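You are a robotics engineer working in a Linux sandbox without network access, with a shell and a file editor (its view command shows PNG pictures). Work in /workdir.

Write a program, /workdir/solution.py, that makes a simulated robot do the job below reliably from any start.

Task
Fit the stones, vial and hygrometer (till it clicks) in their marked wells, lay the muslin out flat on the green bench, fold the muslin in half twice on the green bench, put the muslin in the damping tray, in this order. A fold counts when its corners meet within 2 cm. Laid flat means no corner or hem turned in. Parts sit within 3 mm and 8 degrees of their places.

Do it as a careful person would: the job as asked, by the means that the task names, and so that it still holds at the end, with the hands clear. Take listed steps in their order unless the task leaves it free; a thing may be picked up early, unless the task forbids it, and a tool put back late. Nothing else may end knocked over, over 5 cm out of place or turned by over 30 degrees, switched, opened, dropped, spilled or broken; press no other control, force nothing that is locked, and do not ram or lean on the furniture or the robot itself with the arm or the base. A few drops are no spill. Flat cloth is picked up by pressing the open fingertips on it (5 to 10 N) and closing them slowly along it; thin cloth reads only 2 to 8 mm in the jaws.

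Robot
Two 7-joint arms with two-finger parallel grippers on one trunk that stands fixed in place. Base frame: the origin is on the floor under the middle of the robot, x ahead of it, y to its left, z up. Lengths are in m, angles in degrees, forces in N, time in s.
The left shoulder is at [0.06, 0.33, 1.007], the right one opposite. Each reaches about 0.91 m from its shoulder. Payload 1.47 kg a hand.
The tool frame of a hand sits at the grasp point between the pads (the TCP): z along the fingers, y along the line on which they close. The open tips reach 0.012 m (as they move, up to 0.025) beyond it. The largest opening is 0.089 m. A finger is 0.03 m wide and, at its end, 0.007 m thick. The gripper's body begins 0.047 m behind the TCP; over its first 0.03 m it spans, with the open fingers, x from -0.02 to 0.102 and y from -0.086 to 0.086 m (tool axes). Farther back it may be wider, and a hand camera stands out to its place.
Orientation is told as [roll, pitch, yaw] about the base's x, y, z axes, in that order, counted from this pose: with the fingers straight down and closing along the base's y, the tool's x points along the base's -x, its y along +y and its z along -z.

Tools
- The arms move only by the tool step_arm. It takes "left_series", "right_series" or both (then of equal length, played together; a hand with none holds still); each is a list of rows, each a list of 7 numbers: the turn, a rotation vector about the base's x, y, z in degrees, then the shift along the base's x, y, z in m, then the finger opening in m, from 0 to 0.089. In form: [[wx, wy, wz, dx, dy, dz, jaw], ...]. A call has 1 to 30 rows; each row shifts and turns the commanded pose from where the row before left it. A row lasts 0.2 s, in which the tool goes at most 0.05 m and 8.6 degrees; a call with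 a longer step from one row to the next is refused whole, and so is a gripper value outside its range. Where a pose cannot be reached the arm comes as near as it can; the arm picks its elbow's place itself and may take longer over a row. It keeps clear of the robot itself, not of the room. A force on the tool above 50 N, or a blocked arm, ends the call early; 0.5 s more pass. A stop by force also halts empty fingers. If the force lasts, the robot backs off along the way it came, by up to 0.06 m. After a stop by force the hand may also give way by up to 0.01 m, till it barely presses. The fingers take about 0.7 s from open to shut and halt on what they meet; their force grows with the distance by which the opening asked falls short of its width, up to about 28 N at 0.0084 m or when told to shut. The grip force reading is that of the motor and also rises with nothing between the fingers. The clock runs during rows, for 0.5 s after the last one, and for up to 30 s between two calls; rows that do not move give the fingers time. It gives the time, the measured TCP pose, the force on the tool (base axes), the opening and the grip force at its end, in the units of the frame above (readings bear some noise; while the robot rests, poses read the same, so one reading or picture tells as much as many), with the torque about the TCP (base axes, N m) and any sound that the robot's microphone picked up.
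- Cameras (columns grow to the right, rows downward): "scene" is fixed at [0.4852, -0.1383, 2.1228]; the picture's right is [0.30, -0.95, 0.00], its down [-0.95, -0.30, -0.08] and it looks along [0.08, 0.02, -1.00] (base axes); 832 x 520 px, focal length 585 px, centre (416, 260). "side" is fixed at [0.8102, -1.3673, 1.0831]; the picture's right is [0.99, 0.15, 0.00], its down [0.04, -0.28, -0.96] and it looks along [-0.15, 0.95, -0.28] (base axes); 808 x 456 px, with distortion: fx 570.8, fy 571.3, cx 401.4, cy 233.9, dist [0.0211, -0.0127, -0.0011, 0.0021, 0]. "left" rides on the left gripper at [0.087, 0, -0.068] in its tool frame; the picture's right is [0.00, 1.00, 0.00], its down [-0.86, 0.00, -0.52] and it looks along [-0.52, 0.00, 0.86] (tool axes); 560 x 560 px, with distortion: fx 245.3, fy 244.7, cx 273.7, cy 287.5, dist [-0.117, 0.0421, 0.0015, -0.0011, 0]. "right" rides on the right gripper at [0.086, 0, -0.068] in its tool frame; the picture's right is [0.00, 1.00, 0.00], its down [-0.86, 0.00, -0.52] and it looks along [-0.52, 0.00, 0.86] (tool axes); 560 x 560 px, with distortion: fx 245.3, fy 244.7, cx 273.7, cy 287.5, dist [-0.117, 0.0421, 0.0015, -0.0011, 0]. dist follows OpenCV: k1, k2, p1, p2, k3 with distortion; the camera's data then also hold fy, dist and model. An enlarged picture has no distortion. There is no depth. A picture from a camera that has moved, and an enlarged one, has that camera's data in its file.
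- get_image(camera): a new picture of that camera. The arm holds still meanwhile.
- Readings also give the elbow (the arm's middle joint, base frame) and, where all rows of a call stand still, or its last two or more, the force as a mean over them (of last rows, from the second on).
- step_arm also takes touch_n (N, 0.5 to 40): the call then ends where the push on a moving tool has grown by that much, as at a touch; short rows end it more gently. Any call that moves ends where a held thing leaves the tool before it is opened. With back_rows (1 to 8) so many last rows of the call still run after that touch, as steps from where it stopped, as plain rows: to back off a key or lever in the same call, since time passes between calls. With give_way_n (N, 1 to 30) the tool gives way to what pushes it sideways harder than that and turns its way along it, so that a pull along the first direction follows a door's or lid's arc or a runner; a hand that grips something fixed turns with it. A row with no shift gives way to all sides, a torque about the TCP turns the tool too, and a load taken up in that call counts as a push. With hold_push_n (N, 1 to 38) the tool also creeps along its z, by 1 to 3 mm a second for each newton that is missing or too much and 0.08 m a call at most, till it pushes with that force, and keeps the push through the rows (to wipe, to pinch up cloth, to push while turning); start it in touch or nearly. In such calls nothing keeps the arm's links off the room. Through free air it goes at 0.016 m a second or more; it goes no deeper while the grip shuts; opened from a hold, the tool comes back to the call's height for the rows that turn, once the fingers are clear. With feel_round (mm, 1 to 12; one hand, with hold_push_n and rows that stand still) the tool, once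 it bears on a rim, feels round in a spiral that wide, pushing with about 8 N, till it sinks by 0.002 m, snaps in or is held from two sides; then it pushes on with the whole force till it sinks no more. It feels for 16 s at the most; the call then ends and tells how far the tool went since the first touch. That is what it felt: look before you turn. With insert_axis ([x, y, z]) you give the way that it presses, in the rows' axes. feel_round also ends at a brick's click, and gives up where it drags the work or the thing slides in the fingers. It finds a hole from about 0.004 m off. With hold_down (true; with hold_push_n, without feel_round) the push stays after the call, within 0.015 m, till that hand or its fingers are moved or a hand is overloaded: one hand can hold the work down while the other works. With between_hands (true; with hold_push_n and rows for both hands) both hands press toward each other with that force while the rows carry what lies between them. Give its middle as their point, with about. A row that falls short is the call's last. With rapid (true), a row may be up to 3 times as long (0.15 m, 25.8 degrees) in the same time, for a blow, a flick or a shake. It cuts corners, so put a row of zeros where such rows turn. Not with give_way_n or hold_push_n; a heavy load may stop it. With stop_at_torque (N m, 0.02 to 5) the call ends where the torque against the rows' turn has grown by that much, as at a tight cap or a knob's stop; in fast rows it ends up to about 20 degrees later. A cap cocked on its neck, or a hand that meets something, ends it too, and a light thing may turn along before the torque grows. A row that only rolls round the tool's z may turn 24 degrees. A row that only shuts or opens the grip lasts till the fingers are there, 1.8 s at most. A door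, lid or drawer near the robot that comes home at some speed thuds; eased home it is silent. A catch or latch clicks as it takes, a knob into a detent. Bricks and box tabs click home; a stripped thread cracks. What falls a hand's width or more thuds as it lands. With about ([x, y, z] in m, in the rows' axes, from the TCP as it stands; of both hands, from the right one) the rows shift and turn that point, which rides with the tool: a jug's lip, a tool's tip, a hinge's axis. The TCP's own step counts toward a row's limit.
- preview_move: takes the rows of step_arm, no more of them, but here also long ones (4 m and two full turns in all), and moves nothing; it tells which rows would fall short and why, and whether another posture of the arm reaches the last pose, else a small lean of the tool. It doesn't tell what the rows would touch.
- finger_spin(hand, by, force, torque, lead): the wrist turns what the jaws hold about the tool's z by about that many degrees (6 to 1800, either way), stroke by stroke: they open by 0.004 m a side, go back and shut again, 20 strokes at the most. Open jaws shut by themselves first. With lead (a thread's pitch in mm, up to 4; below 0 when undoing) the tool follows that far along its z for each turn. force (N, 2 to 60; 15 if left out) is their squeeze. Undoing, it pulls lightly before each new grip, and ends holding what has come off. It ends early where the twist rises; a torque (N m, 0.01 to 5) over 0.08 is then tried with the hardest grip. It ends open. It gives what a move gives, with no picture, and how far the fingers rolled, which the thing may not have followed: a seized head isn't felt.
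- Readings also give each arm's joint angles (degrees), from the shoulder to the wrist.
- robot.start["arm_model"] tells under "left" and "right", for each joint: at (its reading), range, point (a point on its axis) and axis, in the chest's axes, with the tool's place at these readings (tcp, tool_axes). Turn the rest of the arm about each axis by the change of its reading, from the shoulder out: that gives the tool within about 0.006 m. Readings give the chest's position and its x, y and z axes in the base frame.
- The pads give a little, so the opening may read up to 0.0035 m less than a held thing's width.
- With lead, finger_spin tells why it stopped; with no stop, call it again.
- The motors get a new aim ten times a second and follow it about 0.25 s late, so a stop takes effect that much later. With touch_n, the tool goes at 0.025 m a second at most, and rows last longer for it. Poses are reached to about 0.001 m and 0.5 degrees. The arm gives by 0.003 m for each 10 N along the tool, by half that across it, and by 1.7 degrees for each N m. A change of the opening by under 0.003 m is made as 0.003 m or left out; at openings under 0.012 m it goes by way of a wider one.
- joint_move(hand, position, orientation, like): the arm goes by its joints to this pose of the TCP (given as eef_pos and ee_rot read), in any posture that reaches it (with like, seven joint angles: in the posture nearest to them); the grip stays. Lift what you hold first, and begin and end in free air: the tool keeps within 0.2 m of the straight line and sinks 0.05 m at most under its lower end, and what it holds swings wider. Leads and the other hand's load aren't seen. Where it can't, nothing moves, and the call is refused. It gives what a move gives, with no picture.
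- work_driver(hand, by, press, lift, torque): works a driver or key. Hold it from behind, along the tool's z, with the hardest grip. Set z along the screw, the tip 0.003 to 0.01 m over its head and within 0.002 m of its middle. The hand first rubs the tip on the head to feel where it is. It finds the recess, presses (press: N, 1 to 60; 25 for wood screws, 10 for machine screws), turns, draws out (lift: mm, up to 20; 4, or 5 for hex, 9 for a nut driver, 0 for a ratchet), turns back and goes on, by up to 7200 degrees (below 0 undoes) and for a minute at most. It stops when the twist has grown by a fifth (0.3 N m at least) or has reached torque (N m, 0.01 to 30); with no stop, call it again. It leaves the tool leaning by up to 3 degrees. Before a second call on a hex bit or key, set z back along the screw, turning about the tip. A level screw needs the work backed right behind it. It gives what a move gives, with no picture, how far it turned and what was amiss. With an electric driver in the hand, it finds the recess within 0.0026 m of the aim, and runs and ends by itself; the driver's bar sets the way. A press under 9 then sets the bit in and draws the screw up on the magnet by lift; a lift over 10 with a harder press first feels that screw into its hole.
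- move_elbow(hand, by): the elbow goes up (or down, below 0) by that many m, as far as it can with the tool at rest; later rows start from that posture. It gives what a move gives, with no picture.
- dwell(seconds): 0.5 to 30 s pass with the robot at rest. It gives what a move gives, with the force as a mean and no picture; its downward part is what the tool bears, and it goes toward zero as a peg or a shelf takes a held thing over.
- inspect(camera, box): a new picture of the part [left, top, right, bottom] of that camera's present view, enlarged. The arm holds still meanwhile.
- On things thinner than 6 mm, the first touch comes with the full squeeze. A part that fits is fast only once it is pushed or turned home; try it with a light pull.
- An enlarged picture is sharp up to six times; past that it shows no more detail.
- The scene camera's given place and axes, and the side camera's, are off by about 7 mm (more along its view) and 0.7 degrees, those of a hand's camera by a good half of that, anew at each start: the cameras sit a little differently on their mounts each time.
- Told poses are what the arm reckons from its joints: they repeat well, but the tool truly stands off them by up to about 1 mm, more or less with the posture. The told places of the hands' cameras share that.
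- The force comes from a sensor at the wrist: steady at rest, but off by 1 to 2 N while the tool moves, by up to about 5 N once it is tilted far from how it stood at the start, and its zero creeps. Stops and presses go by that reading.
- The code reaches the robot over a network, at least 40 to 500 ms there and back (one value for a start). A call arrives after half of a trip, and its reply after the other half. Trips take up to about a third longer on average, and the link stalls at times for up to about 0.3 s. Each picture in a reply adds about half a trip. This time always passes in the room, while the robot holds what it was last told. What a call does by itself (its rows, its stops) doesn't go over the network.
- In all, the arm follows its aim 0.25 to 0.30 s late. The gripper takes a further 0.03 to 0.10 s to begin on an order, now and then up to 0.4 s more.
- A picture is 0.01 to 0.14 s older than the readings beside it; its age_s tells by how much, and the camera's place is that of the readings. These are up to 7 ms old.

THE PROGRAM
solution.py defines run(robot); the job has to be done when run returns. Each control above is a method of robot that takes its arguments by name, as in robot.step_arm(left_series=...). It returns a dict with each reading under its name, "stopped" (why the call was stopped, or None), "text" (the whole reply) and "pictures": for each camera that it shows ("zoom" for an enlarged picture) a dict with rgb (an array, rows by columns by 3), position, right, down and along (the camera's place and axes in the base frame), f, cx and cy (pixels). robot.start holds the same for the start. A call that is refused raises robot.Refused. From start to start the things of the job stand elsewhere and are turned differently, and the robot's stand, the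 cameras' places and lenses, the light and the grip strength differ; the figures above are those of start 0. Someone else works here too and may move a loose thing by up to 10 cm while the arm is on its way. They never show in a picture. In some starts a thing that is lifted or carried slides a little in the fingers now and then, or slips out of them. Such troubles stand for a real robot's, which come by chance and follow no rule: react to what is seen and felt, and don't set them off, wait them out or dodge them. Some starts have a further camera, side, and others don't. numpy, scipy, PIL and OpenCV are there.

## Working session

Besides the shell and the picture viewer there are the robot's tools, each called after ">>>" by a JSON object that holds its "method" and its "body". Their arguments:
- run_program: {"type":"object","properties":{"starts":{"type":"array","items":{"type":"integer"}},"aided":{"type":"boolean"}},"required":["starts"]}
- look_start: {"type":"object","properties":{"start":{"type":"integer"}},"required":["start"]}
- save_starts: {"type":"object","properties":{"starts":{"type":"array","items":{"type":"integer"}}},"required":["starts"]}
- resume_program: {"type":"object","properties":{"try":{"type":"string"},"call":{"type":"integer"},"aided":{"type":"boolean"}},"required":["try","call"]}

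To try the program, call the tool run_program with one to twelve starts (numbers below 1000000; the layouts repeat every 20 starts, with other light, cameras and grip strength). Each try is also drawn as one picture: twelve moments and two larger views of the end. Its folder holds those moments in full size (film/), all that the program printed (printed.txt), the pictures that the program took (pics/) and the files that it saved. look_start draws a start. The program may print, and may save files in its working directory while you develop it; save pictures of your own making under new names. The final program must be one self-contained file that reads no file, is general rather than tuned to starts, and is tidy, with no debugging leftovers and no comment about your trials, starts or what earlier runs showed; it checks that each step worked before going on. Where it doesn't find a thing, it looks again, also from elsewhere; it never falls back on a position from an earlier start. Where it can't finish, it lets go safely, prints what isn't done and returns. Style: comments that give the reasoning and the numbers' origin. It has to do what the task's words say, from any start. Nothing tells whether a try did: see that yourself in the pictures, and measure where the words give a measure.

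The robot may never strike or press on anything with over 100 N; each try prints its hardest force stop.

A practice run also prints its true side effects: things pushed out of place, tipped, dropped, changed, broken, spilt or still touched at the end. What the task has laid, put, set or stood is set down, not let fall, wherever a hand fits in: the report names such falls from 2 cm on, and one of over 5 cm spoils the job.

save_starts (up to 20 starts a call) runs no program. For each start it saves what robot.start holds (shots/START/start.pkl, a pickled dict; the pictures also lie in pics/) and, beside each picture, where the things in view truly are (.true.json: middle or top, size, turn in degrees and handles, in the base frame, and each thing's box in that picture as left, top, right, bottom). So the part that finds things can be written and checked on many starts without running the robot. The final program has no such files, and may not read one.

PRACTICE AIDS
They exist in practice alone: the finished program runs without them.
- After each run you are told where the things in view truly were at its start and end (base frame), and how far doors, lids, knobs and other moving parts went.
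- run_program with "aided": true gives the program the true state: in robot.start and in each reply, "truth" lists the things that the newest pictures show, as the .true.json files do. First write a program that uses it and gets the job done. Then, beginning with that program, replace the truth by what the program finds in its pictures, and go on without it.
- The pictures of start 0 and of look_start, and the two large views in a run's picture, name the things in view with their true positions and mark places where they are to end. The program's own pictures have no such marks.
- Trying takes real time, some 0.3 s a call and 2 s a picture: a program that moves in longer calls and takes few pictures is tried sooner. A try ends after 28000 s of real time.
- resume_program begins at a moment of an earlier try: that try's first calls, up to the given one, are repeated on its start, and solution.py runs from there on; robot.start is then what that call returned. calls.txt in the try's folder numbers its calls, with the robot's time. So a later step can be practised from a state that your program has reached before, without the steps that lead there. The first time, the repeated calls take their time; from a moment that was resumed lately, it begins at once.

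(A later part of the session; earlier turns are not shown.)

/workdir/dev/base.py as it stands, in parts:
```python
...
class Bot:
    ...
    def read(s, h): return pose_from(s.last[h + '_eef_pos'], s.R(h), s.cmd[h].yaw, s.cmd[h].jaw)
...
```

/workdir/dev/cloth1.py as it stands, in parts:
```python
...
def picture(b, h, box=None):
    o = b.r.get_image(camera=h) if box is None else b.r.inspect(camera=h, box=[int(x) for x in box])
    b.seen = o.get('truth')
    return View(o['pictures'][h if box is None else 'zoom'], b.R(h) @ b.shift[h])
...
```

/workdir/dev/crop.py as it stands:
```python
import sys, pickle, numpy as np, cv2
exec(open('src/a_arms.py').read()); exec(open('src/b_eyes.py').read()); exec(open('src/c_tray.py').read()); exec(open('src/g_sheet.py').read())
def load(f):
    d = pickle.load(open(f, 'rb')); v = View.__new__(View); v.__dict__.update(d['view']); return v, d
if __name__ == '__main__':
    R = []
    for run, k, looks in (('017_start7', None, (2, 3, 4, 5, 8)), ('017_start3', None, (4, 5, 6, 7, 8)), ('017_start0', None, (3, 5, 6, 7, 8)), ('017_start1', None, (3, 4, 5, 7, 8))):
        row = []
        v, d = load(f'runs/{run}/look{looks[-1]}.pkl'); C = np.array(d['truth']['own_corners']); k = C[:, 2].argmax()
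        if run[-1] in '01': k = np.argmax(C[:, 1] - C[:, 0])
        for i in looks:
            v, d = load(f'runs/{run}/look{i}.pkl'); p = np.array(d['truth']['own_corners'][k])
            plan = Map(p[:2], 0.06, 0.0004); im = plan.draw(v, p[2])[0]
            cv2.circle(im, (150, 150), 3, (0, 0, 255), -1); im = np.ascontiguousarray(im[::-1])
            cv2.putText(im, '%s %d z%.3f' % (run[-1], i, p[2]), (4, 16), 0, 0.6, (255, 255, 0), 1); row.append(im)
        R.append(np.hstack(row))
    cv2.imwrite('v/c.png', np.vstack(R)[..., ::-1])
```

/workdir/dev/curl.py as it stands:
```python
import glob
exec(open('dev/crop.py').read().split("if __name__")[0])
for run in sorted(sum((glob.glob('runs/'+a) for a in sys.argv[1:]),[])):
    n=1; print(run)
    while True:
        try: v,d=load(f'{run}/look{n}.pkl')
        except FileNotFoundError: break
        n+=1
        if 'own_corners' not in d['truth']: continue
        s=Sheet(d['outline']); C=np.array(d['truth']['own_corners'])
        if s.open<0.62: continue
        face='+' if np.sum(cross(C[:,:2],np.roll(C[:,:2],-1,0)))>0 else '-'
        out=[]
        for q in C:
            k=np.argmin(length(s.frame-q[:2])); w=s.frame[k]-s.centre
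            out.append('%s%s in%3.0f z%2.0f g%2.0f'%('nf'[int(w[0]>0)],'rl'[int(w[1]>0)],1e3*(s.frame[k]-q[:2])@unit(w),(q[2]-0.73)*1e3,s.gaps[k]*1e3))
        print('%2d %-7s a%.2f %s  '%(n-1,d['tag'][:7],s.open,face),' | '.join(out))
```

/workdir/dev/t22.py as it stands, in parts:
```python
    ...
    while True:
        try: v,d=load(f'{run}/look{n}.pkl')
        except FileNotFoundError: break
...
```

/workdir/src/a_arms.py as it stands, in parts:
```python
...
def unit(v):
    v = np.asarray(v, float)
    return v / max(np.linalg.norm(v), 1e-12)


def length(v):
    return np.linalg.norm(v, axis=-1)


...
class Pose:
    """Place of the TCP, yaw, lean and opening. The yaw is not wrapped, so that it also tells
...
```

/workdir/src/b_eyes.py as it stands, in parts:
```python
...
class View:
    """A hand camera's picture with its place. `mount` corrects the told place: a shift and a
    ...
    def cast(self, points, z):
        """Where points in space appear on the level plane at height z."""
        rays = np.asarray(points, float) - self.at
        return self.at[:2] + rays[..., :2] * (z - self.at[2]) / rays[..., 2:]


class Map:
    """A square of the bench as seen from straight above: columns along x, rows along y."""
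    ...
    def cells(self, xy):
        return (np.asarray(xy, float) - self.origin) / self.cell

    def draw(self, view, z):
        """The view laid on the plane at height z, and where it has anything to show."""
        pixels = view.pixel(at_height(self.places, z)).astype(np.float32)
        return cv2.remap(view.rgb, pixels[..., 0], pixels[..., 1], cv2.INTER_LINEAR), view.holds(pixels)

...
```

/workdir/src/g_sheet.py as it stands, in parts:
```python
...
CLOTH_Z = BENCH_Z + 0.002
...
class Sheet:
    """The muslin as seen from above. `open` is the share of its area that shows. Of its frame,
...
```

View /workdir/v/m.png

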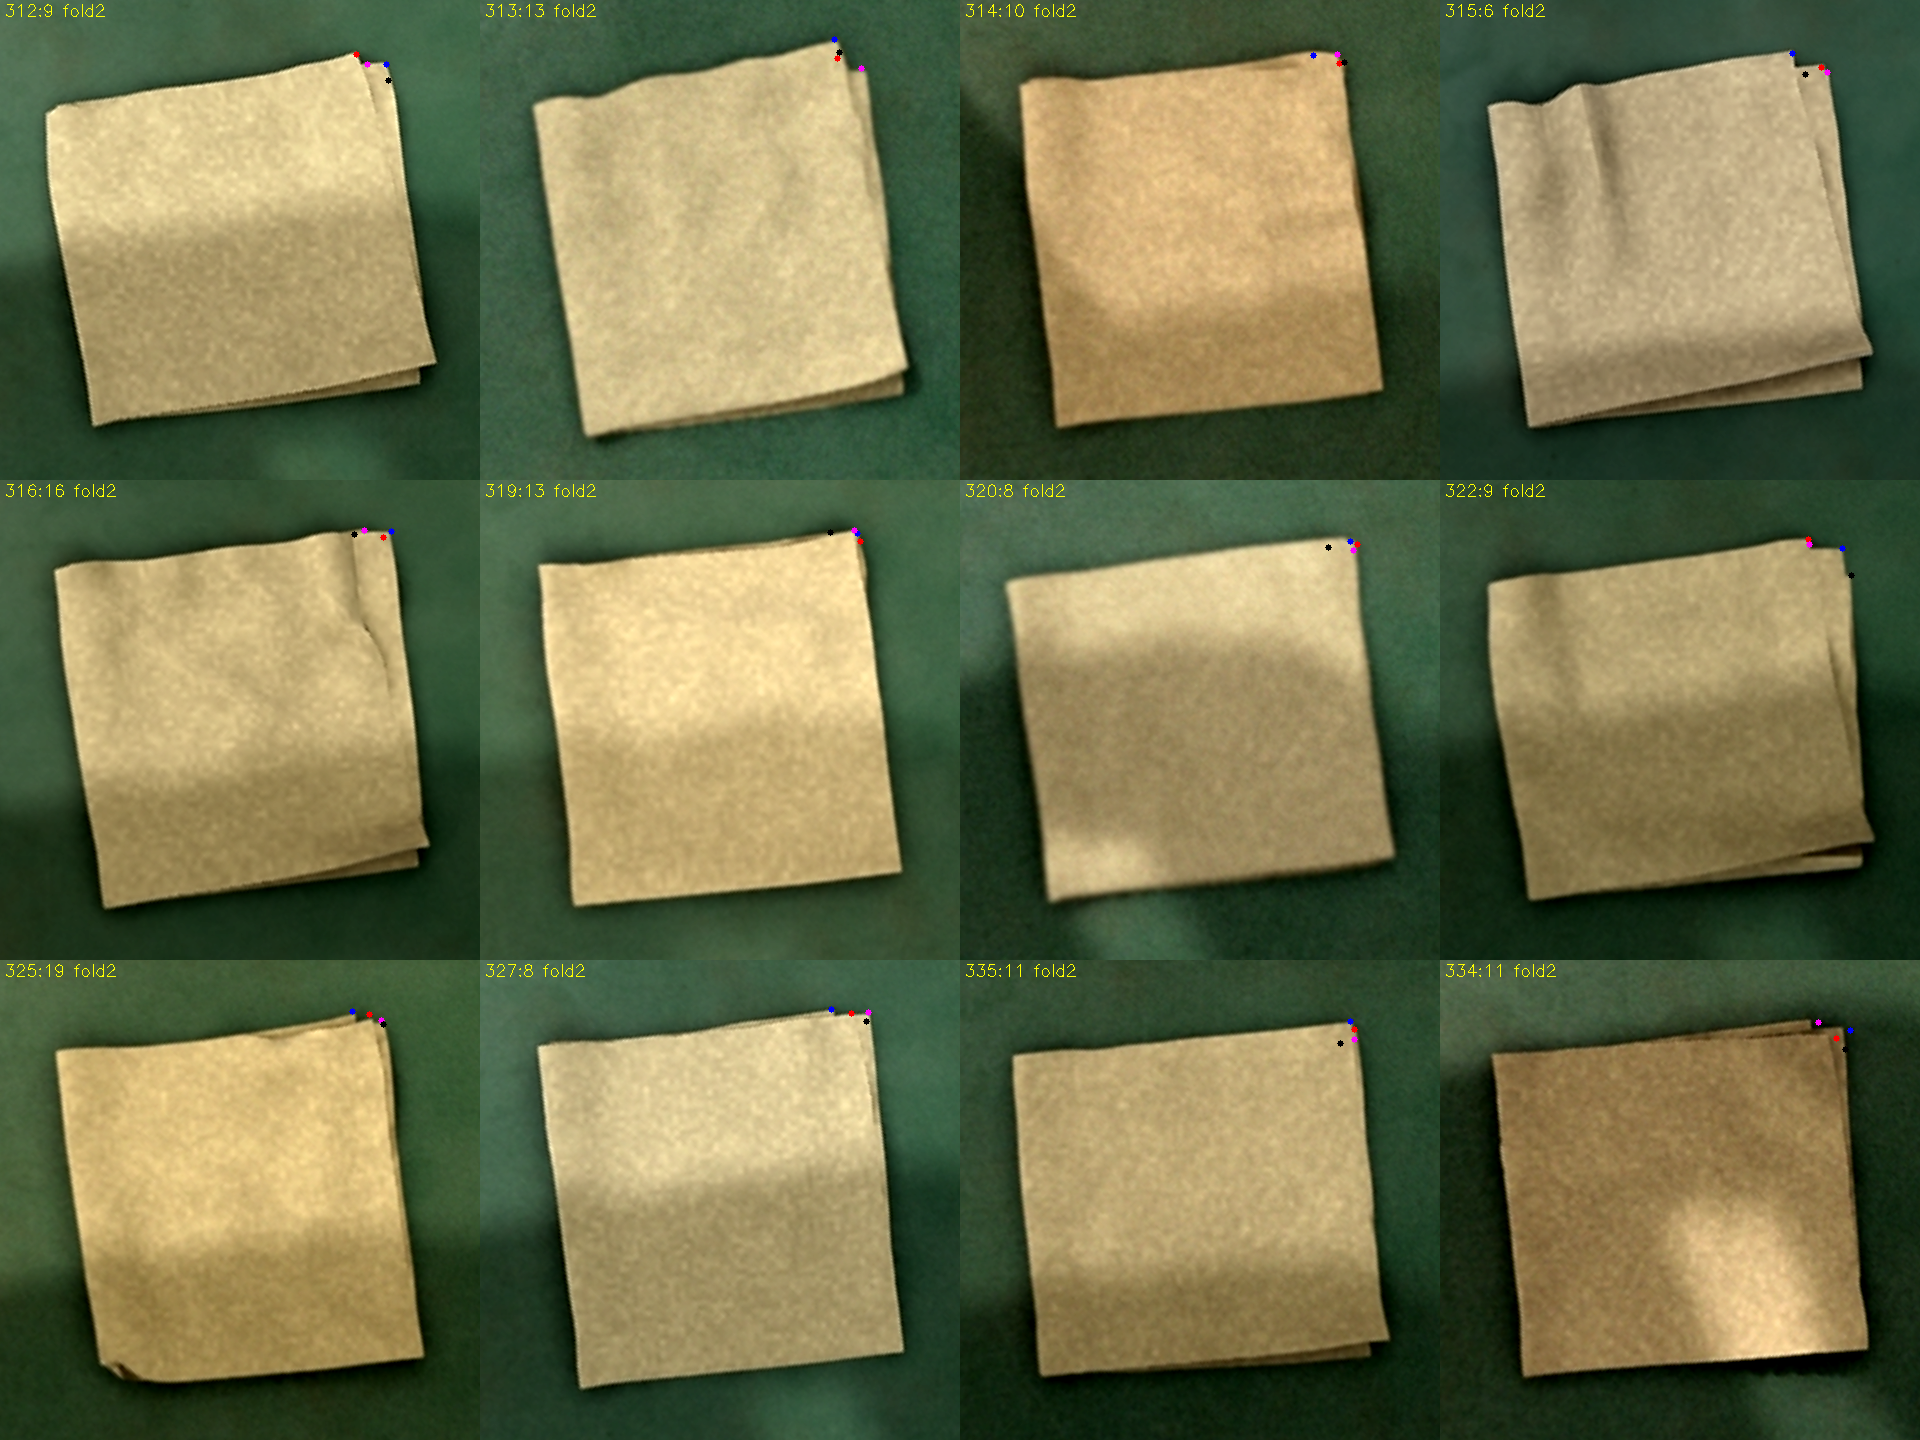

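```bash
cd /workdir; ls runs/036_start312 | grep -v look; for b in src_bak1 src_bak2 src_bak3; do ls -la --time-style=full-iso $b/j_fold.py; done; ls -lad --time-style=full-iso runs/036_start312 runs/039_start324; sed -n '/def take_strip/,/def halved/p' src_bak2/j_fold.py; for r in 032 033 034 035 037 038; do d=$(ls -d runs/${r}_*); echo == $d; grep -E "TRUE|widths|LOOK" $d/log.txt | cut -c1-210 | head -14; done
```

```text
bench.png
calls.txt
film
film.png
joints.txt
log.txt
pics
plans.png
printed.txt
solution.py
-rw-r--r-- 1 agent agent 8709 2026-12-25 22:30:57.115399170 +0000 src_bak1/j_fold.py
-rw-r--r-- 1 agent agent 9094 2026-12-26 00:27:27.410484776 +0000 src_bak2/j_fold.py
-rw-r--r-- 1 agent agent 10041 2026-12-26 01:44:19.822943434 +0000 src_bak3/j_fold.py
drwxr-xr-x 4 agent agent 4096 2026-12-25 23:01:39.778549633 +0000 runs/036_start312
drwxr-xr-x 4 agent agent 4096 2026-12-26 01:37:39.342891718 +0000 runs/039_start324
    def take_strip(self, strip):
        """On two loose layers the fingers may slide the top one alone. So the right hand first lifts
        the folded edge, which raises a ridge in both, and the left hand takes that ridge's open end.
        The hands lean apart, to make room for the right one's camera."""
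        near, right, far, left = middles_of(strip)
        line = unit(far - near)
        first = Pinch('right', near + 0.022 * line, left_of(line), 0.045, draw=False, lean=20 * line)
        second = Pinch('left', far - 0.028 * line, left_of(line), 0.06, draw=False, lean=-15 * line)
        planned = first.middle.copy()
        if not (self.handler.arrange([first]) and self.handler.arrange([second])):
            return None
        first.yaw = second.yaw = 180 + heading(line)
        if self.handler.pinch([first], strip, half=0.12):
            pose = self.arms.cmd['right']
            self.handler.carry([{'right': pose.but(xy=pose.xy - 0.035 * line)}], step=0.01)
            second.middle += first.middle - planned - 0.035 * line
            if self.handler.pinch([second], None, press=False):
                return length(left - right) / 2

    def halved(self, sheet, size):
== runs/032_start300
LOOK 1  t528 a0.26 0.26 size [168, 175, 180, 181] gaps [0, 1, 6, 3] dent 1 true [2, 4, 6, 12, 13, 14]
   widths [0.0027] [[0.434, 0.027]] [140]
TRUE carried [[286, -330, 739], [303, -337, 733], [296, -346, 731], [296, -354, 733]] sides [19, 12, 8, 27] top 0.959 [0.087, 0.0027]
TRUE rim [[306, -388, 732], [308, -370, 731], [303, -383, 731], [311, -392, 730]] sides [18, 14, 12, 7] top 0.922 [0.087, 0.0027]
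TRUE carried [[371, -441, 741], [377, -425, 738], [365, -435, 740], [364, -443, 739]] sides [17, 16, 8, 8] top 0.766 [0.087, 0.0027]
LOOK 2 tray t569 a0.25 0.26 size [161, 175, 181, 174] gaps [2, 5, 5, 13] dent 1 true [7, 8, 9, 16, 17, 21]
   widths [0.0027] [[0.538, -0.57]] [231]
TRUE carried [[273, -332, 738], [289, -335, 731], [282, -345, 731], [281, -355, 734]] sides [18, 12, 10, 25] top 0.959 [0.087, 0.0027]
TRUE rim [[305, -377, 732], [306, -367, 731], [301, -381, 731], [308, -396, 731]] sides [10, 15, 17, 19] top 0.922 [0.087, 0.0027]
TRUE carried [[372, -434, 741], [374, -424, 738], [362, -434, 739], [361, -446, 738]] sides [11, 16, 12, 17] top 0.767 [0.087, 0.0027]
LOOK 3 tray t605 a0.26 0.27 size [160, 178, 189, 169] gaps [4, 3, 3, 13] dent 1 true [10, 11, 12, 16, 17, 26]
   widths [0.0046] [[0.538, -0.566]] [233]
TRUE carried [[246, -314, 733], [249, -315, 730], [251, -331, 724], [252, -334, 734]] sides [4, 17, 10, 21] top 0.96 [0.087, 0.0046]
TRUE rim [[286, -376, 731], [289, -374, 731], [283, -382, 731], [298, -397, 731]] sides [4, 10, 21, 24] top 0.923 [0.087, 0.0049]
== runs/033_start300
LOOK 1  t527 a0.26 0.26 size [168, 174, 180, 181] gaps [0, 1, 6, 2] dent 1 true [2, 4, 6, 12, 13, 14]
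   widths [0.0027] [[0.433, 0.028]] [140]
TRUE carried [[334, -331, 756], [320, -312, 746], [330, -304, 738], [322, -285, 744]] sides [26, 15, 21, 49] top 0.964 [0.087, 0.0027]
TRUE rim [[360, -370, 748], [344, -354, 731], [342, -332, 733], [349, -322, 744]] sides [28, 22, 16, 49] top 0.922 [0.087, 0.0027]
TRUE carried [[432, -406, 738], [402, -411, 738], [407, -395, 738], [418, -393, 738]] sides [30, 17, 11, 19] top 0.766 [0.087, 0.0027]
LOOK 2 tray t571 a0.25 0.26 size [163, 182, 171, 174] gaps [9, 10, 12, 11] dent 4 true [12, 14, 16, 21, 27, 30]
   widths [0.0046] [[0.509, -0.56]] [212]
TRUE carried [[281, -359, 739], [303, -359, 739], [310, -372, 737], [310, -370, 749]] sides [22, 15, 12, 33] top 0.965 [0.087, 0.0046]
TRUE rim [[303, -443, 731], [305, -429, 731], [306, -432, 731], [330, -432, 731]] sides [14, 3, 24, 29] top 0.922 [0.087, 0.0046]
TRUE carried [[358, -448, 760], [360, -437, 750], [358, -438, 750], [367, -445, 738]] sides [15, 2, 17, 24] top 0.769 [0.087, 0.0046]
LOOK 3 tray t618 a0.24 0.25 size [165, 159, 184, 168] gaps [10, 4, 7, 10] dent 5 true [6, 16, 20, 20, 26, 33]
   widths [0.0027] [[0.513, -0.546]] [235]
TRUE carried [[350, -354, 771], [301, -309, 747], [307, -281, 732], [316, -268, 735]] sides [71, 32, 16, 99] top 0.958 [0.087, 0.0023]
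TRUE rim [[429, -442, 738], [362, -367, 730], [335, -315, 731], [351, -301, 733]] sides [101, 59, 21, 161] top 0.916 [0.087, 0.0023]
== runs/034_start300
LOOK 1  t527 a0.26 0.26 size [168, 174, 180, 181] gaps [0, 1, 6, 2] dent 1 true [2, 4, 6, 12, 13, 14]
   widths [0.0019] [[0.446, 0.046]] [140]
LOOK 2  t553 a0.26 0.27 size [160, 184, 176, 189] gaps [6, 10, 5, 7] dent 2 true [4, 12, 12, 12, 16, 18]
   widths [0.0027] [[0.442, 0.039]] [144]
TRUE carried [[291, -264, 794], [318, -274, 781], [255, -321, 743], [244, -336, 742]] sides [32, 87, 19, 100] top 0.965 [0.087, 0.0027]
TRUE rim [[375, -350, 760], [396, -350, 749], [304, -372, 731], [299, -397, 731]] sides [24, 96, 25, 94] top 0.923 [0.087, 0.0027]
TRUE carried [[417, -413, 758], [424, -393, 738], [342, -428, 766], [342, -442, 768]] sides [29, 93, 14, 81] top 0.783 [0.087, 0.0027]
LOOK 3 tray t590 a0.23 0.24 size [185, 143, 159, 182] gaps [12, 11, 15, 10] dent 10 true [15, 27, 73, 77, 93, 99]
   widths [0.003] [[0.501, -0.524]] [242]
TRUE rim [[414, -360, 900], [412, -365, 889], [341, -406, 843], [328, -441, 840]] sides [12, 94, 37, 133] top 1.065 [0.087, 0.003]
TRUE carried [[331, -265, 811], [328, -270, 801], [250, -299, 755], [234, -333, 750]] sides [12, 95, 38, 133] top 0.977 [0.087, 0.003]
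TRUE rim [[417, -358, 771], [414, -359, 761], [316, -374, 731], [299, -412, 731]] sides [10, 104, 42, 136] top 0.935 [0.087, 0.003]
TRUE carried [[482, -411, 739], [471, -403, 738], [369, -425, 738], [359, -445, 738]] sides [14, 104, 22, 128] top 0.793 [0.087, 0.003]
LOOK 4 tray t627 a0.24 0.25 size [165, 160, 164, 192] gaps [16, 19, 24, 9] dent 11 true [14, 24, 104, 114, 119, 127]
== runs/035_start300
LOOK 1  t528 a0.26 0.26 size [167, 174, 179, 181] gaps [0, 1, 6, 3] dent 1 true [2, 4, 6, 12, 13, 14]
   widths [0.0027] [[0.432, 0.027]] [141]
TRUE tow [[509, 160, 733], [512, 162, 731], [507, 167, 731], [497, 159, 731]] sides [4, 7, 13, 12] top 0.807 [0.087, 0.0027]
TRUE tow [[496, 54, 733], [497, 57, 731], [490, 58, 731], [486, 47, 731]] sides [4, 7, 12, 12] top 0.807 [0.087, 0.0027]
TRUE tow [[546, -52, 733], [547, -48, 731], [540, -49, 731], [538, -61, 731]] sides [5, 7, 12, 12] top 0.807 [0.087, 0.0027]
TRUE tow [[616, -145, 733], [616, -142, 731], [609, -143, 731], [608, -155, 731]] sides [4, 7, 12, 13] top 0.807 [0.087, 0.0027]
TRUE tow [[662, -168, 733], [664, -166, 731], [657, -163, 731], [649, -173, 731]] sides [3, 8, 13, 14] top 0.807 [0.087, 0.0027]
TRUE tow [[714, -249, 733], [717, -249, 731], [714, -242, 731], [699, -243, 732]] sides [4, 8, 15, 16] top 0.807 [0.087, 0.0027]
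TRUE tow [[676, -343, 733], [679, -343, 731], [678, -336, 731], [664, -332, 731]] sides [4, 7, 15, 16] top 0.803 [0.087, 0.0027]
TRUE tow [[592, -413, 768], [593, -414, 768], [591, -406, 764], [591, -403, 760]] sides [1, 9, 5, 13] top 0.787 [0.087, 0.0027]
TRUE tow [[558, -429, 740], [561, -429, 739], [560, -422, 738], [558, -420, 738]] sides [3, 7, 3, 9] top 0.769 [0.087, 0.0027]
LOOK 2 tray t581 a0.24 0.25 size [172, 157, 168, 180] gaps [4, 2, 7, 3] dent 2 true [3, 4, 7, 8, 9, 10]
== runs/037_start300
LOOK 1  t449 a0.51 0.5 size [167, 168, 353, 355] gaps [1, 6, 8, 0] dent 5 true [3, 4, 352, 355, 355, 358]
TRUE before [[565, -88, 731], [565, -85, 731], [568, 270, 731], [566, 267, 732]] sides [3, 355, 4, 355] top 0.746 [0.0866, 0.0889]
   widths [0.003] [[0.426, 0.089]] [181]
TRUE up30 [[551, -81, 731], [553, -79, 731], [557, 264, 731], [555, 261, 732]] sides [3, 343, 4, 342] top 0.773 [0.0866, 0.003]
TRUE up30 d35 [[545, -58, 731], [547, -56, 731], [549, 241, 731], [548, 238, 732]] sides [3, 297, 3, 296] top 0.772 [0.0866, 0.003]
TRUE up50 d35 [[539, -51, 731], [541, -49, 731], [544, 236, 731], [542, 233, 732]] sides [3, 285, 4, 284] top 0.793 [0.0866, 0.003]
TRUE up70 d35 [[532, -42, 731], [533, -40, 731], [536, 228, 731], [534, 225, 732]] sides [2, 268, 4, 267] top 0.812 [0.0866, 0.003]
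TRUE up70 d60 [[522, -24, 731], [523, -22, 731], [525, 211, 731], [523, 209, 732]] sides [2, 233, 3, 233] top 0.813 [0.0866, 0.003]
TRUE up90 d60 [[508, -17, 731], [510, -15, 731], [514, 206, 731], [512, 204, 732]] sides [3, 221, 3, 221] top 0.832 [0.0866, 0.003]
== runs/038_start300
LOOK 1  t449 a0.51 0.5 size [167, 167, 353, 354] gaps [1, 6, 7, 0] dent 4 true [3, 4, 352, 355, 355, 358]
   widths [0.0023] [[0.425, 0.089]] [181]
TRUE pinched [[551, -83, 731], [553, -81, 731], [554, 265, 731], [553, 262, 732]] sides [3, 346, 3, 345] top 0.772 [0.0866, 0.0023]
TRUE carried [[541, -62, 731], [543, -61, 731], [541, 247, 731], [539, 244, 732]] sides [2, 308, 4, 306] top 0.772 [0.0866, 0.0023]
   widths [0.0027] [[0.508, 0.09]] [181]
TRUE pinched [[550, -46, 731], [551, -44, 731], [550, 228, 731], [548, 225, 732]] sides [2, 272, 4, 271] top 0.795 [0.0027, 0.0023]
TRUE carried [[766, 185, 739], [766, 182, 736], [761, 190, 733], [743, 184, 740]] sides [4, 10, 20, 23] top 0.914 [0.0027, 0.0023]
TRUE carried [[583, 186, 732], [585, 184, 732], [586, 188, 731], [574, 188, 731]] sides [3, 4, 12, 9] top 0.762 [0.003, 0.0023]
LOOK 2 fold2 t507 a0.26 0.26 size [168, 171, 179, 183] gaps [1, 2, 4, 1] dent 1 true [2, 3, 4, 10, 12, 12]
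```

```bash
cd /workdir; sed -n '/def take_strip/,/def fold(/p' runs/036_start312/solution.py; python dev/curl.py '039_start32[569]' '039_start33[04]' | cut -c1-150 | head -80
```

```text
    def take_strip(self, strip):
        """On two loose layers the fingers may slide the top one alone. So the right hand first lifts
        the folded edge, which raises a ridge in both, and the left hand takes that ridge's open end.
        The hands lean apart, to make room for the right one's camera."""
        near, right, far, left = middles_of(strip)
        line = unit(far - near)
        first = Pinch('right', near + 0.022 * line, left_of(line), 0.045, draw=False, lean=20 * line)
        second = Pinch('left', far - 0.028 * line, left_of(line), 0.06, draw=False, lean=-15 * line)
        planned = first.middle.copy()
        if not (self.handler.arrange([first]) and self.handler.arrange([second])):
            return None
        first.yaw = second.yaw = 180 + heading(line)
        if self.handler.pinch([first], strip, half=0.12):
            pose = self.arms.cmd['right']
            self.handler.carry([{'right': pose.but(xy=pose.xy - 0.035 * line)}], step=0.01)
            second.middle += first.middle - planned - 0.035 * line
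            if self.handler.pinch([second], None, press=False):
                return length(left - right) / 2

    def halved(self, sheet, size):
        """Whether the sheet is the rectangle of this size. Layers that miss each other by 14 mm
        make it 7 mm wider; a layer that is turned under or rumpled makes it smaller or uneven."""
        excess = sheet.size.T - np.sort(size)
        print('   excess', (excess * 1e3).round().tolist())  #DEV
        return excess.max() < 0.03 and excess.min() > -0.03 and sheet.dent < 0.02

    def fold(self, sheet, take):
runs/039_start325
 7 quart>  a0.91 -   fl in  8 z 1 g 0 | fr in  7 z 2 g11 | nr in 57 z 1 g28 | nl in  6 z 1 g11
 8         a0.92 -   fl in 18 z 1 g 8 | fr in  8 z 1 g10 | nr in 56 z 1 g29 | nl in  3 z 1 g 7
 9 flip<   a0.74 +   nl in 87 z10 g15 | nr in 66 z 1 g21 | fr in  4 z 1 g 4 | fl in  2 z 6 g 3
10 wfl wfr a0.73 +   nl in 89 z10 g18 | nr in 66 z 2 g20 | fr in  1 z 1 g 0 | fl in  0 z 7 g 0
11 hem>    a0.95 +   nl in 21 z21 g15 | nr in -1 z 5 g 8 | fr in  0 z 1 g 1 | fl in -6 z 6 g 0
12 wnl     a0.94 +   nl in  5 z11 g 4 | nr in -1 z 5 g 8 | fr in  0 z 1 g 1 | fl in -7 z 5 g 0
13 flip<   a0.72 -   fl in  2 z 1 g 6 | fr in 53 z 1 g28 | nr in 55 z 3 g 5 | nl in 73 z 1 g23
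14 wfl wfr a0.72 -   fl in  1 z 1 g 6 | fr in 52 z 2 g24 | nr in 58 z 4 g 1 | nl in 73 z 2 g24
15 hem>    a0.97 -   fl in -3 z 1 g 1 | fr in 12 z14 g14 | nr in  5 z 5 g 4 | nl in -2 z 1 g 2
16 wfr     a0.99 -   fl in -3 z 1 g 2 | fr in  4 z 2 g 6 | nr in  4 z 5 g 3 | nl in -2 z 1 g 3
17 Pnr Pfr a1.00 -   fl in -4 z 1 g 1 | fr in  1 z 9 g 0 | nr in -1 z 5 g 0 | nl in -2 z 1 g 1
runs/039_start326
10 rough<  a0.86 +   nr in  6 z12 g 3 | fr in  7 z16 g 1 | fl in  2 z17 g 0 | nl in 21 z 8 g17
11 flip>   a0.71 -   fr in 60 z11 g15 | nr in  4 z 1 g 4 | nl in  5 z 1 g 8 | fl in 71 z12 g10
12 wnl wnr a0.69 -   fr in 66 z10 g17 | nr in -1 z 1 g 0 | nl in -0 z 1 g 5 | fl in 72 z11 g10
13 hem<    a1.00 -   fr in  1 z 1 g 1 | nr in 23 z 1 g13 | nl in -1 z 1 g 2 | fl in 21 z 1 g12
14 wnr     a1.00 -   fr in  2 z 1 g 3 | nr in 21 z 1 g11 | nl in  1 z 1 g 2 | fl in 21 z 1 g12
15 wfl     a1.00 -   fr in  2 z 2 g 2 | nr in 21 z 1 g11 | nl in  1 z 1 g 2 | fl in 18 z 1 g 9
16 wfl     a1.01 -   fr in  2 z 2 g 2 | nr in 21 z 1 g12 | nl in  0 z 1 g 2 | fl in 19 z 1 g10
17 flip>   a0.75 +   nr in  3 z 5 g 3 | fr in 69 z 1 g 2 | fl in 59 z 3 g 5 | nl in 22 z10 g13
18 wnl wnr a0.75 +   nr in  1 z 6 g 0 | fr in 72 z 1 g 5 | fl in 58 z 3 g 6 | nl in 10 z16 g 5
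19 hem<    a0.98 +   nr in -2 z 4 g 0 | fr in 15 z13 g 5 | fl in  5 z 7 g 6 | nl in 20 z 8 g12
20 wnl     a0.99 +   nr in -1 z 4 g 0 | fr in 16 z13 g 6 | fl in  4 z 7 g 6 | nl in 15 z15 g 7
21 wfr     a0.99 +   nr in -1 z 4 g 0 | fr in  6 z13 g 1 | fl in  3 z 6 g 4 | nl in 15 z14 g 7
22 Pnr Pfr a1.00 +   nr in -2 z 5 g 2 | fr in  6 z14 g 2 | fl in -2 z 6 g 1 | nl in 13 z14 g 6
28 rough>  a0.82 +   fr in  3 z 1 g 5 | fl in 17 z12 g12 | nl in 14 z 5 g22 | nr in 39 z 8 g31
29 hem<    a0.96 +   fr in  6 z 2 g 7 | fl in 16 z17 g 9 | nl in 15 z 8 g13 | nr in 27 z 7 g23
runs/039_start329
 4 hem>    a0.62 +   nr in 16 z 1 g15 | fr in 33 z 1 g15 | nl in 54 z 1 g17 | nl in 41 z 1 g17
 5 hem<    a0.86 +   nr in 16 z 2 g 6 | fr in 10 z 6 g15 | fl in 79 z 1 g30 | nl in 65 z10 g22
 6 flip>   a0.65 -   fr in 39 z 2 g 3 | nr in  6 z 1 g10 | nl in  9 z 1 g 9 | fl in 97 z11 g 1
 7 wnr wnl a0.65 -   fr in 40 z 2 g 4 | nr in -2 z 1 g 1 | nl in  3 z 1 g 4 | fl in101 z11 g 6
 8 hem<    a1.01 -   fr in 18 z20 g12 | nr in -1 z 1 g 1 | nl in  6 z 1 g 4 | fl in 38 z15 g18
 9 wfl     a1.01 -   fr in 19 z20 g12 | nr in -2 z 1 g 1 | nl in  6 z 1 g 4 | fl in 18 z20 g 6
10 wfr     a1.01 -   fr in  2 z12 g 1 | nr in -0 z 1 g 2 | nl in  6 z 1 g 4 | fl in 19 z20 g 6
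11 Pnl Pnr a1.02 -   fr in  0 z11 g 0 | nr in -1 z 1 g 1 | nl in  4 z 1 g 2 | fl in 14 z19 g 2
runs/039_start330
 6 rough<  a0.63 -   nl in  4 z 1 g 9 | fl in 28 z13 g26 | fr in 14 z 1 g 3 | nr in 22 z 2 g27
 7 quart>  a0.98 -   fl in -3 z 1 g 0 | fr in 11 z 3 g16 | nr in  1 z 1 g 2 | nl in  2 z 1 g 4
 8 wfr     a0.98 -   fl in -4 z 1 g 0 | fr in 10 z 3 g14 | nr in  2 z 1 g 3 | nl in  2 z 1 g 4
 9 hem<    a0.95 -   fl in  8 z 1 g 2 | fr in  8 z 1 g12 | nr in -2 z 1 g 0 | nl in  1 z 1 g 2
10 wfr     a0.93 -   fl in 13 z 1 g 6 | fr in 11 z 2 g17 | nr in -3 z 1 g 0 | nl in  1 z 1 g 2
11 quart>  a0.94 -   nl in  8 z 1 g 1 | fl in 62 z 1 g31 | fr in  1 z 1 g 5 | nr in  0 z 1 g 2
12 wfl     a0.95 -   nl in  8 z 1 g 0 | fl in 61 z 1 g34 | fr in  2 z 1 g 5 | nr in  0 z 1 g 2
13         a0.93 -   nl in 26 z 1 g20 | fl in 64 z 1 g39 | fr in  2 z 1 g 6 | nr in  2 z 1 g 3
14 flip<   a0.68 +   fl in  6 z 8 g 4 | nl in102 z 5 g31 | nr in 80 z 3 g 1 | fr in  5 z 5 g 6
15 wfl wfr a0.68 +   fl in  5 z 6 g 4 | nl in 98 z 5 g29 | nr in 79 z 2 g 1 | fr in  1 z 7 g 1
16 hem>    a1.00 +   fl in  0 z 6 g 0 | nl in 22 z 1 g19 | nr in  1 z 6 g 2 | fr in  4 z 4 g 7
17 wnl     a1.00 +   fl in -1 z 2 g 1 | nl in 26 z 1 g17 | nr in  1 z 6 g 2 | fr in  5 z 4 g 9
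18 wfr     a1.00 +   fl in -1 z 2 g 1 | nl in 26 z 1 g16 | nr in  2 z 6 g 2 | fr in  5 z 4 g 9
19 wnl     a1.00 +   fl in -0 z 1 g 1 | nl in 24 z 1 g15 | nr in  1 z 6 g 3 | fr in  5 z 4 g 7
20 flip<   a0.73 -   nl in 49 z 2 g 6 | fl in 22 z11 g15 | fr in  2 z 1 g 4 | nr in 75 z 4 g14
21 wfl wfr a0.74 -   nl in 44 z 2 g 2 | fl in 14 z17 g 8 | fr in -2 z 1 g 0 | nr in 81 z 7 g19
22 hem>    a1.01 -   nl in  2 z 1 g 3 | fl in 20 z 7 g10 | fr in  0 z 1 g 5 | nr in  2 z 1 g 4
23 wfl     a1.01 -   nl in  2 z 1 g 3 | fl in 13 z15 g 4 | fr in  1 z 1 g 5 | nr in  3 z 1 g 4
24 Pnl Pnr a1.01 -   nl in  2 z 1 g 2 | fl in 11 z15 g 2 | fr in -4 z 1 g 1 | nr in  2 z 1 g 4
runs/039_start334
 4 rough<  a0.80 +   nr in 26 z 1 g26 | fr in 24 z10 g28 | fl in 31 z 2 g34 | nl in  9 z 0 g 0
 5 hem>    a0.92 +   nr in 40 z 1 g26 | fr in 15 z21 g14 | fl in -2 z 2 g 2 | nl in 13 z 1 g10
 6 wnr     a0.94 +   nr in 14 z 1 g16 | fr in 15 z19 g15 | fl in -2 z 2 g 2 | nl in 13 z 1 g 9
 7 wnr     a0.95 +   nr in 18 z 1 g22 | fr in 15 z17 g15 | fl in -1 z 1 g 3 | nl in 14 z 1 g10
 8 wfr     a0.97 +   nr in  9 z 6 g 7 | fr in  7 z20 g 2 | fl in -3 z 1 g 1 | nl in 15 z 1 g11
 9 Pnl Pnr a0.99 +   nr in  1 z 1 g 1 | fr in  4 z19 g 1 | fl in -3 z 1 g 1 | nl in  5 z 1 g 3
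```

```bash
cd /workdir; cat dev/crop.py; ls runs/039_start329/pics | tail -42 | tr '\n' ' '; cat runs/039_start329/pics/$(ls runs/039_start329/pics | grep json | tail -3 | head -1); echo; sed -n 290,340p runs/039_start329/calls.txt | cut -c1-120; grep -h "^band" runs/03[69]*/log.txt | sort | uniq | head -30
```

```text
import sys, pickle, numpy as np, cv2
exec(open('src/a_arms.py').read()); exec(open('src/b_eyes.py').read()); exec(open('src/c_tray.py').read()); exec(open('src/g_sheet.py').read())
def load(f):
    d = pickle.load(open(f, 'rb')); v = View.__new__(View); v.__dict__.update(d['view']); return v, d
if __name__ == '__main__':
    R = []
    for run, k, looks in (('017_start7', None, (2, 3, 4, 5, 8)), ('017_start3', None, (4, 5, 6, 7, 8)), ('017_start0', None, (3, 5, 6, 7, 8)), ('017_start1', None, (3, 4, 5, 7, 8))):
        row = []
        v, d = load(f'runs/{run}/look{looks[-1]}.pkl'); C = np.array(d['truth']['own_corners']); k = C[:, 2].argmax()
        if run[-1] in '01': k = np.argmax(C[:, 1] - C[:, 0])
        for i in looks:
            v, d = load(f'runs/{run}/look{i}.pkl'); p = np.array(d['truth']['own_corners'][k])
            plan = Map(p[:2], 0.06, 0.0004); im = plan.draw(v, p[2])[0]
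            cv2.circle(im, (150, 150), 3, (0, 0, 255), -1); im = np.ascontiguousarray(im[::-1])
            cv2.putText(im, '%s %d z%.3f' % (run[-1], i, p[2]), (4, 16), 0, 0.6, (255, 255, 0), 1); row.append(im)
        R.append(np.hstack(row))
    cv2.imwrite('v/c.png', np.vstack(R)[..., ::-1])
318_zoom.json 318_zoom.png 319_zoom.json 319_zoom.png 335_zoom.json 335_zoom.png 337_zoom.json 337_zoom.png 344_zoom.json 344_zoom.png 346_zoom.json 346_zoom.png 352_zoom.json 352_zoom.png 354_zoom.json 354_zoom.png 361_zoom.json 361_zoom.png 367_zoom.json 367_zoom.png 374_zoom.json 374_zoom.png 380_zoom.json 380_zoom.png 382_zoom.json 382_zoom.png 383_zoom.json 383_zoom.png 398_zoom.json 398_zoom.png 400_zoom.json 400_zoom.png 417_zoom.json 417_zoom.png 419_right.json 419_right.png 421_zoom.json 421_zoom.png 434_right.json 434_right.png 436_zoom.json 436_zoom.png {"position": [0.4618, 0.0247, 0.8766], "right": [-0.65, -0.7575, -0.0599], "down": [-0.6689, 0.5329, 0.5183], "along": [-0.3606, 0.377, -0.8531], "f": 655.5, "cx": 300.0, "cy": 289.3, "age_s": 0.035}
290 463.8 s step_arm
291 466.6 s step_arm
292 466.8 s inspect
293 470.9 s step_arm
294 471.0 s inspect
295 472.6 s step_arm
296 474.4 s step_arm
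297 477.5 s step_arm
298 479.1 s step_arm
299 483.2 s step_arm
300 483.3 s inspect
301 487.1 s step_arm
302 487.2 s inspect
303 488.9 s step_arm
304 490.6 s step_arm
305 493.7 s step_arm
306 495.2 s step_arm
307 497.6 s step_arm
308 497.8 s inspect
309 501.8 s step_arm
310 501.9 s inspect
311 503.5 s step_arm
312 505.4 s step_arm
313 511.7 s step_arm
314 513.2 s step_arm
315 518.1 s step_arm
316 518.2 s inspect
317 519.9 s step_arm
318 521.9 s step_arm
319 528.2 s step_arm
320 530.5 s step_arm
321 534.2 s step_arm
322 534.3 s inspect
323 536.0 s step_arm
324 537.8 s step_arm
325 544.1 s step_arm
326 545.6 s step_arm
327 549.4 s step_arm
328 549.5 s inspect
329 551.1 s step_arm
330 553.1 s step_arm
331 559.3 s step_arm
332 561.0 s step_arm
333 565.1 s step_arm
334 565.2 s inspect
335 571.6 s step_arm
336 571.7 s inspect
337 572.0 s inspect
338 574.3 s step_arm
339 576.2 s step_arm
340 578.0 s step_arm
band -0.032 0.442 middle 0.178 near 0.3
band -0.033 0.446 middle 0.177 near 0.3
band -0.06 0.446 middle 0.15 near 0.3
band -0.068 0.494 middle 0.142 near 0.314
band -0.09 0.402 middle 0.12 near 0.3
band -0.092 0.446 middle 0.118 near 0.3
band -0.094 0.45 middle 0.116 near 0.3
band -0.122 0.446 middle 0.1 near 0.3
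band -0.147 0.358 middle 0.1 near 0.3
band -0.173 0.398 middle 0.1 near 0.3
band -0.173 0.446 middle 0.1 near 0.3
band -0.178 0.402 middle 0.1 near 0.3
band -0.202 0.346 middle 0.072 near 0.314
band -0.206 0.398 middle 0.096 near 0.3
band -0.209 0.398 middle 0.094 near 0.31
band -0.215 0.398 middle 0.092 near 0.3
band -0.219 0.398 middle 0.089 near 0.3
band -0.229 0.398 middle 0.085 near 0.3
band -0.23 0.402 middle 0.086 near 0.3
band -0.243 0.35 middle 0.054 near 0.3
band -0.244 0.35 middle 0.053 near 0.3
band -0.252 0.35 middle 0.049 near 0.3
band -0.271 0.346 middle 0.037 near 0.3
band -0.29 0.346 middle 0.028 near 0.3
```

```bash
cd /workdir; cat > dev/land.py <<'EOF'
import glob, json
exec(open('dev/crop.py').read().split("if __name__")[0])
def landings(run):
    """yields (look number, tag, truth before, [pictures near the bench taken before that look])"""
    files = sorted(glob.glob(run + '/pics/*_zoom.json'))
    J = [json.load(open(f)) for f in files]
    n, k0, before = 1, 0, None
    while True:
        try: v, d = load(f'{run}/look{n}.pkl')
        except FileNotFoundError: return
        rgb = v.rgb
        for k in range(k0, len(files)):
            if abs(np.array(J[k]['position']) - v.picture['position']).max() < 2e-4:
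                im = cv2.imread(files[k][:-5] + '.png')[..., ::-1]
                if im.shape == rgb.shape and abs(im[::20, ::20].astype(int) - rgb[::20, ::20]).max() < 2: break
        pics = [dict(J[i], rgb=np.ascontiguousarray(cv2.imread(files[i][:-5] + '.png')[..., ::-1])) for i in range(k0, k) if J[i]['position'][2] < 0.95] if 'P' in d['tag'] or 'w' in d['tag'] else []
        if before: yield n, d['tag'], before, (v, d), pics
        k0, before, n = k + 1, (v, d), n + 1
if __name__ == '__main__':
    T = []
    for a in sys.argv[1:]:
        run = 'runs/' + a.replace('/', '_start')
        for n, tag, (v0, d0), (v1, d1), pics in landings(run):
            if 'P' not in tag: continue
            s = Sheet(d0['outline']); C = np.array(d0['truth']['own_corners'])
            for p in pics:
                view = View(p, Pose([0, 0, 0], 0), np.zeros(6), v0.white)
                k = np.argmin(length(s.frame - view.at[:2])); q = C[np.argmin(length(C[:, :2] - s.frame[k]))]
                plan = Map(s.frame[k] + 0.02 * unit(s.centre - s.frame[k]), 0.06, 0.0004); im = plan.draw(view, CLOTH_Z)[0]
                cv2.circle(im, tuple(map(int, plan.cells(view.cast(q, CLOTH_Z)))), 3, (0, 0, 255), -1)
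                im = np.ascontiguousarray(im[::-1]); cv2.putText(im, '%s in%.0f z%.0f' % (a[4:], 1e3 * (s.frame[k] - q[:2]) @ unit(s.frame[k] - s.centre), 1e3 * (q[2] - 0.73)), (4, 18), 0, 0.6, (255, 255, 0), 2); T.append(im)
    T += [T[0] * 0] * (-len(T) % 8)
    cv2.imwrite('v/m.png', cv2.resize(np.vstack([np.hstack(T[i:i + 8]) for i in range(0, len(T), 8)])[..., ::-1], None, fx=0.8, fy=0.8, interpolation=cv2.INTER_AREA))
EOF
python dev/land.py 039/329 039/326 039/334 039/330 039/335 039/325 039/327 039/324
```

```text
(no output)
```

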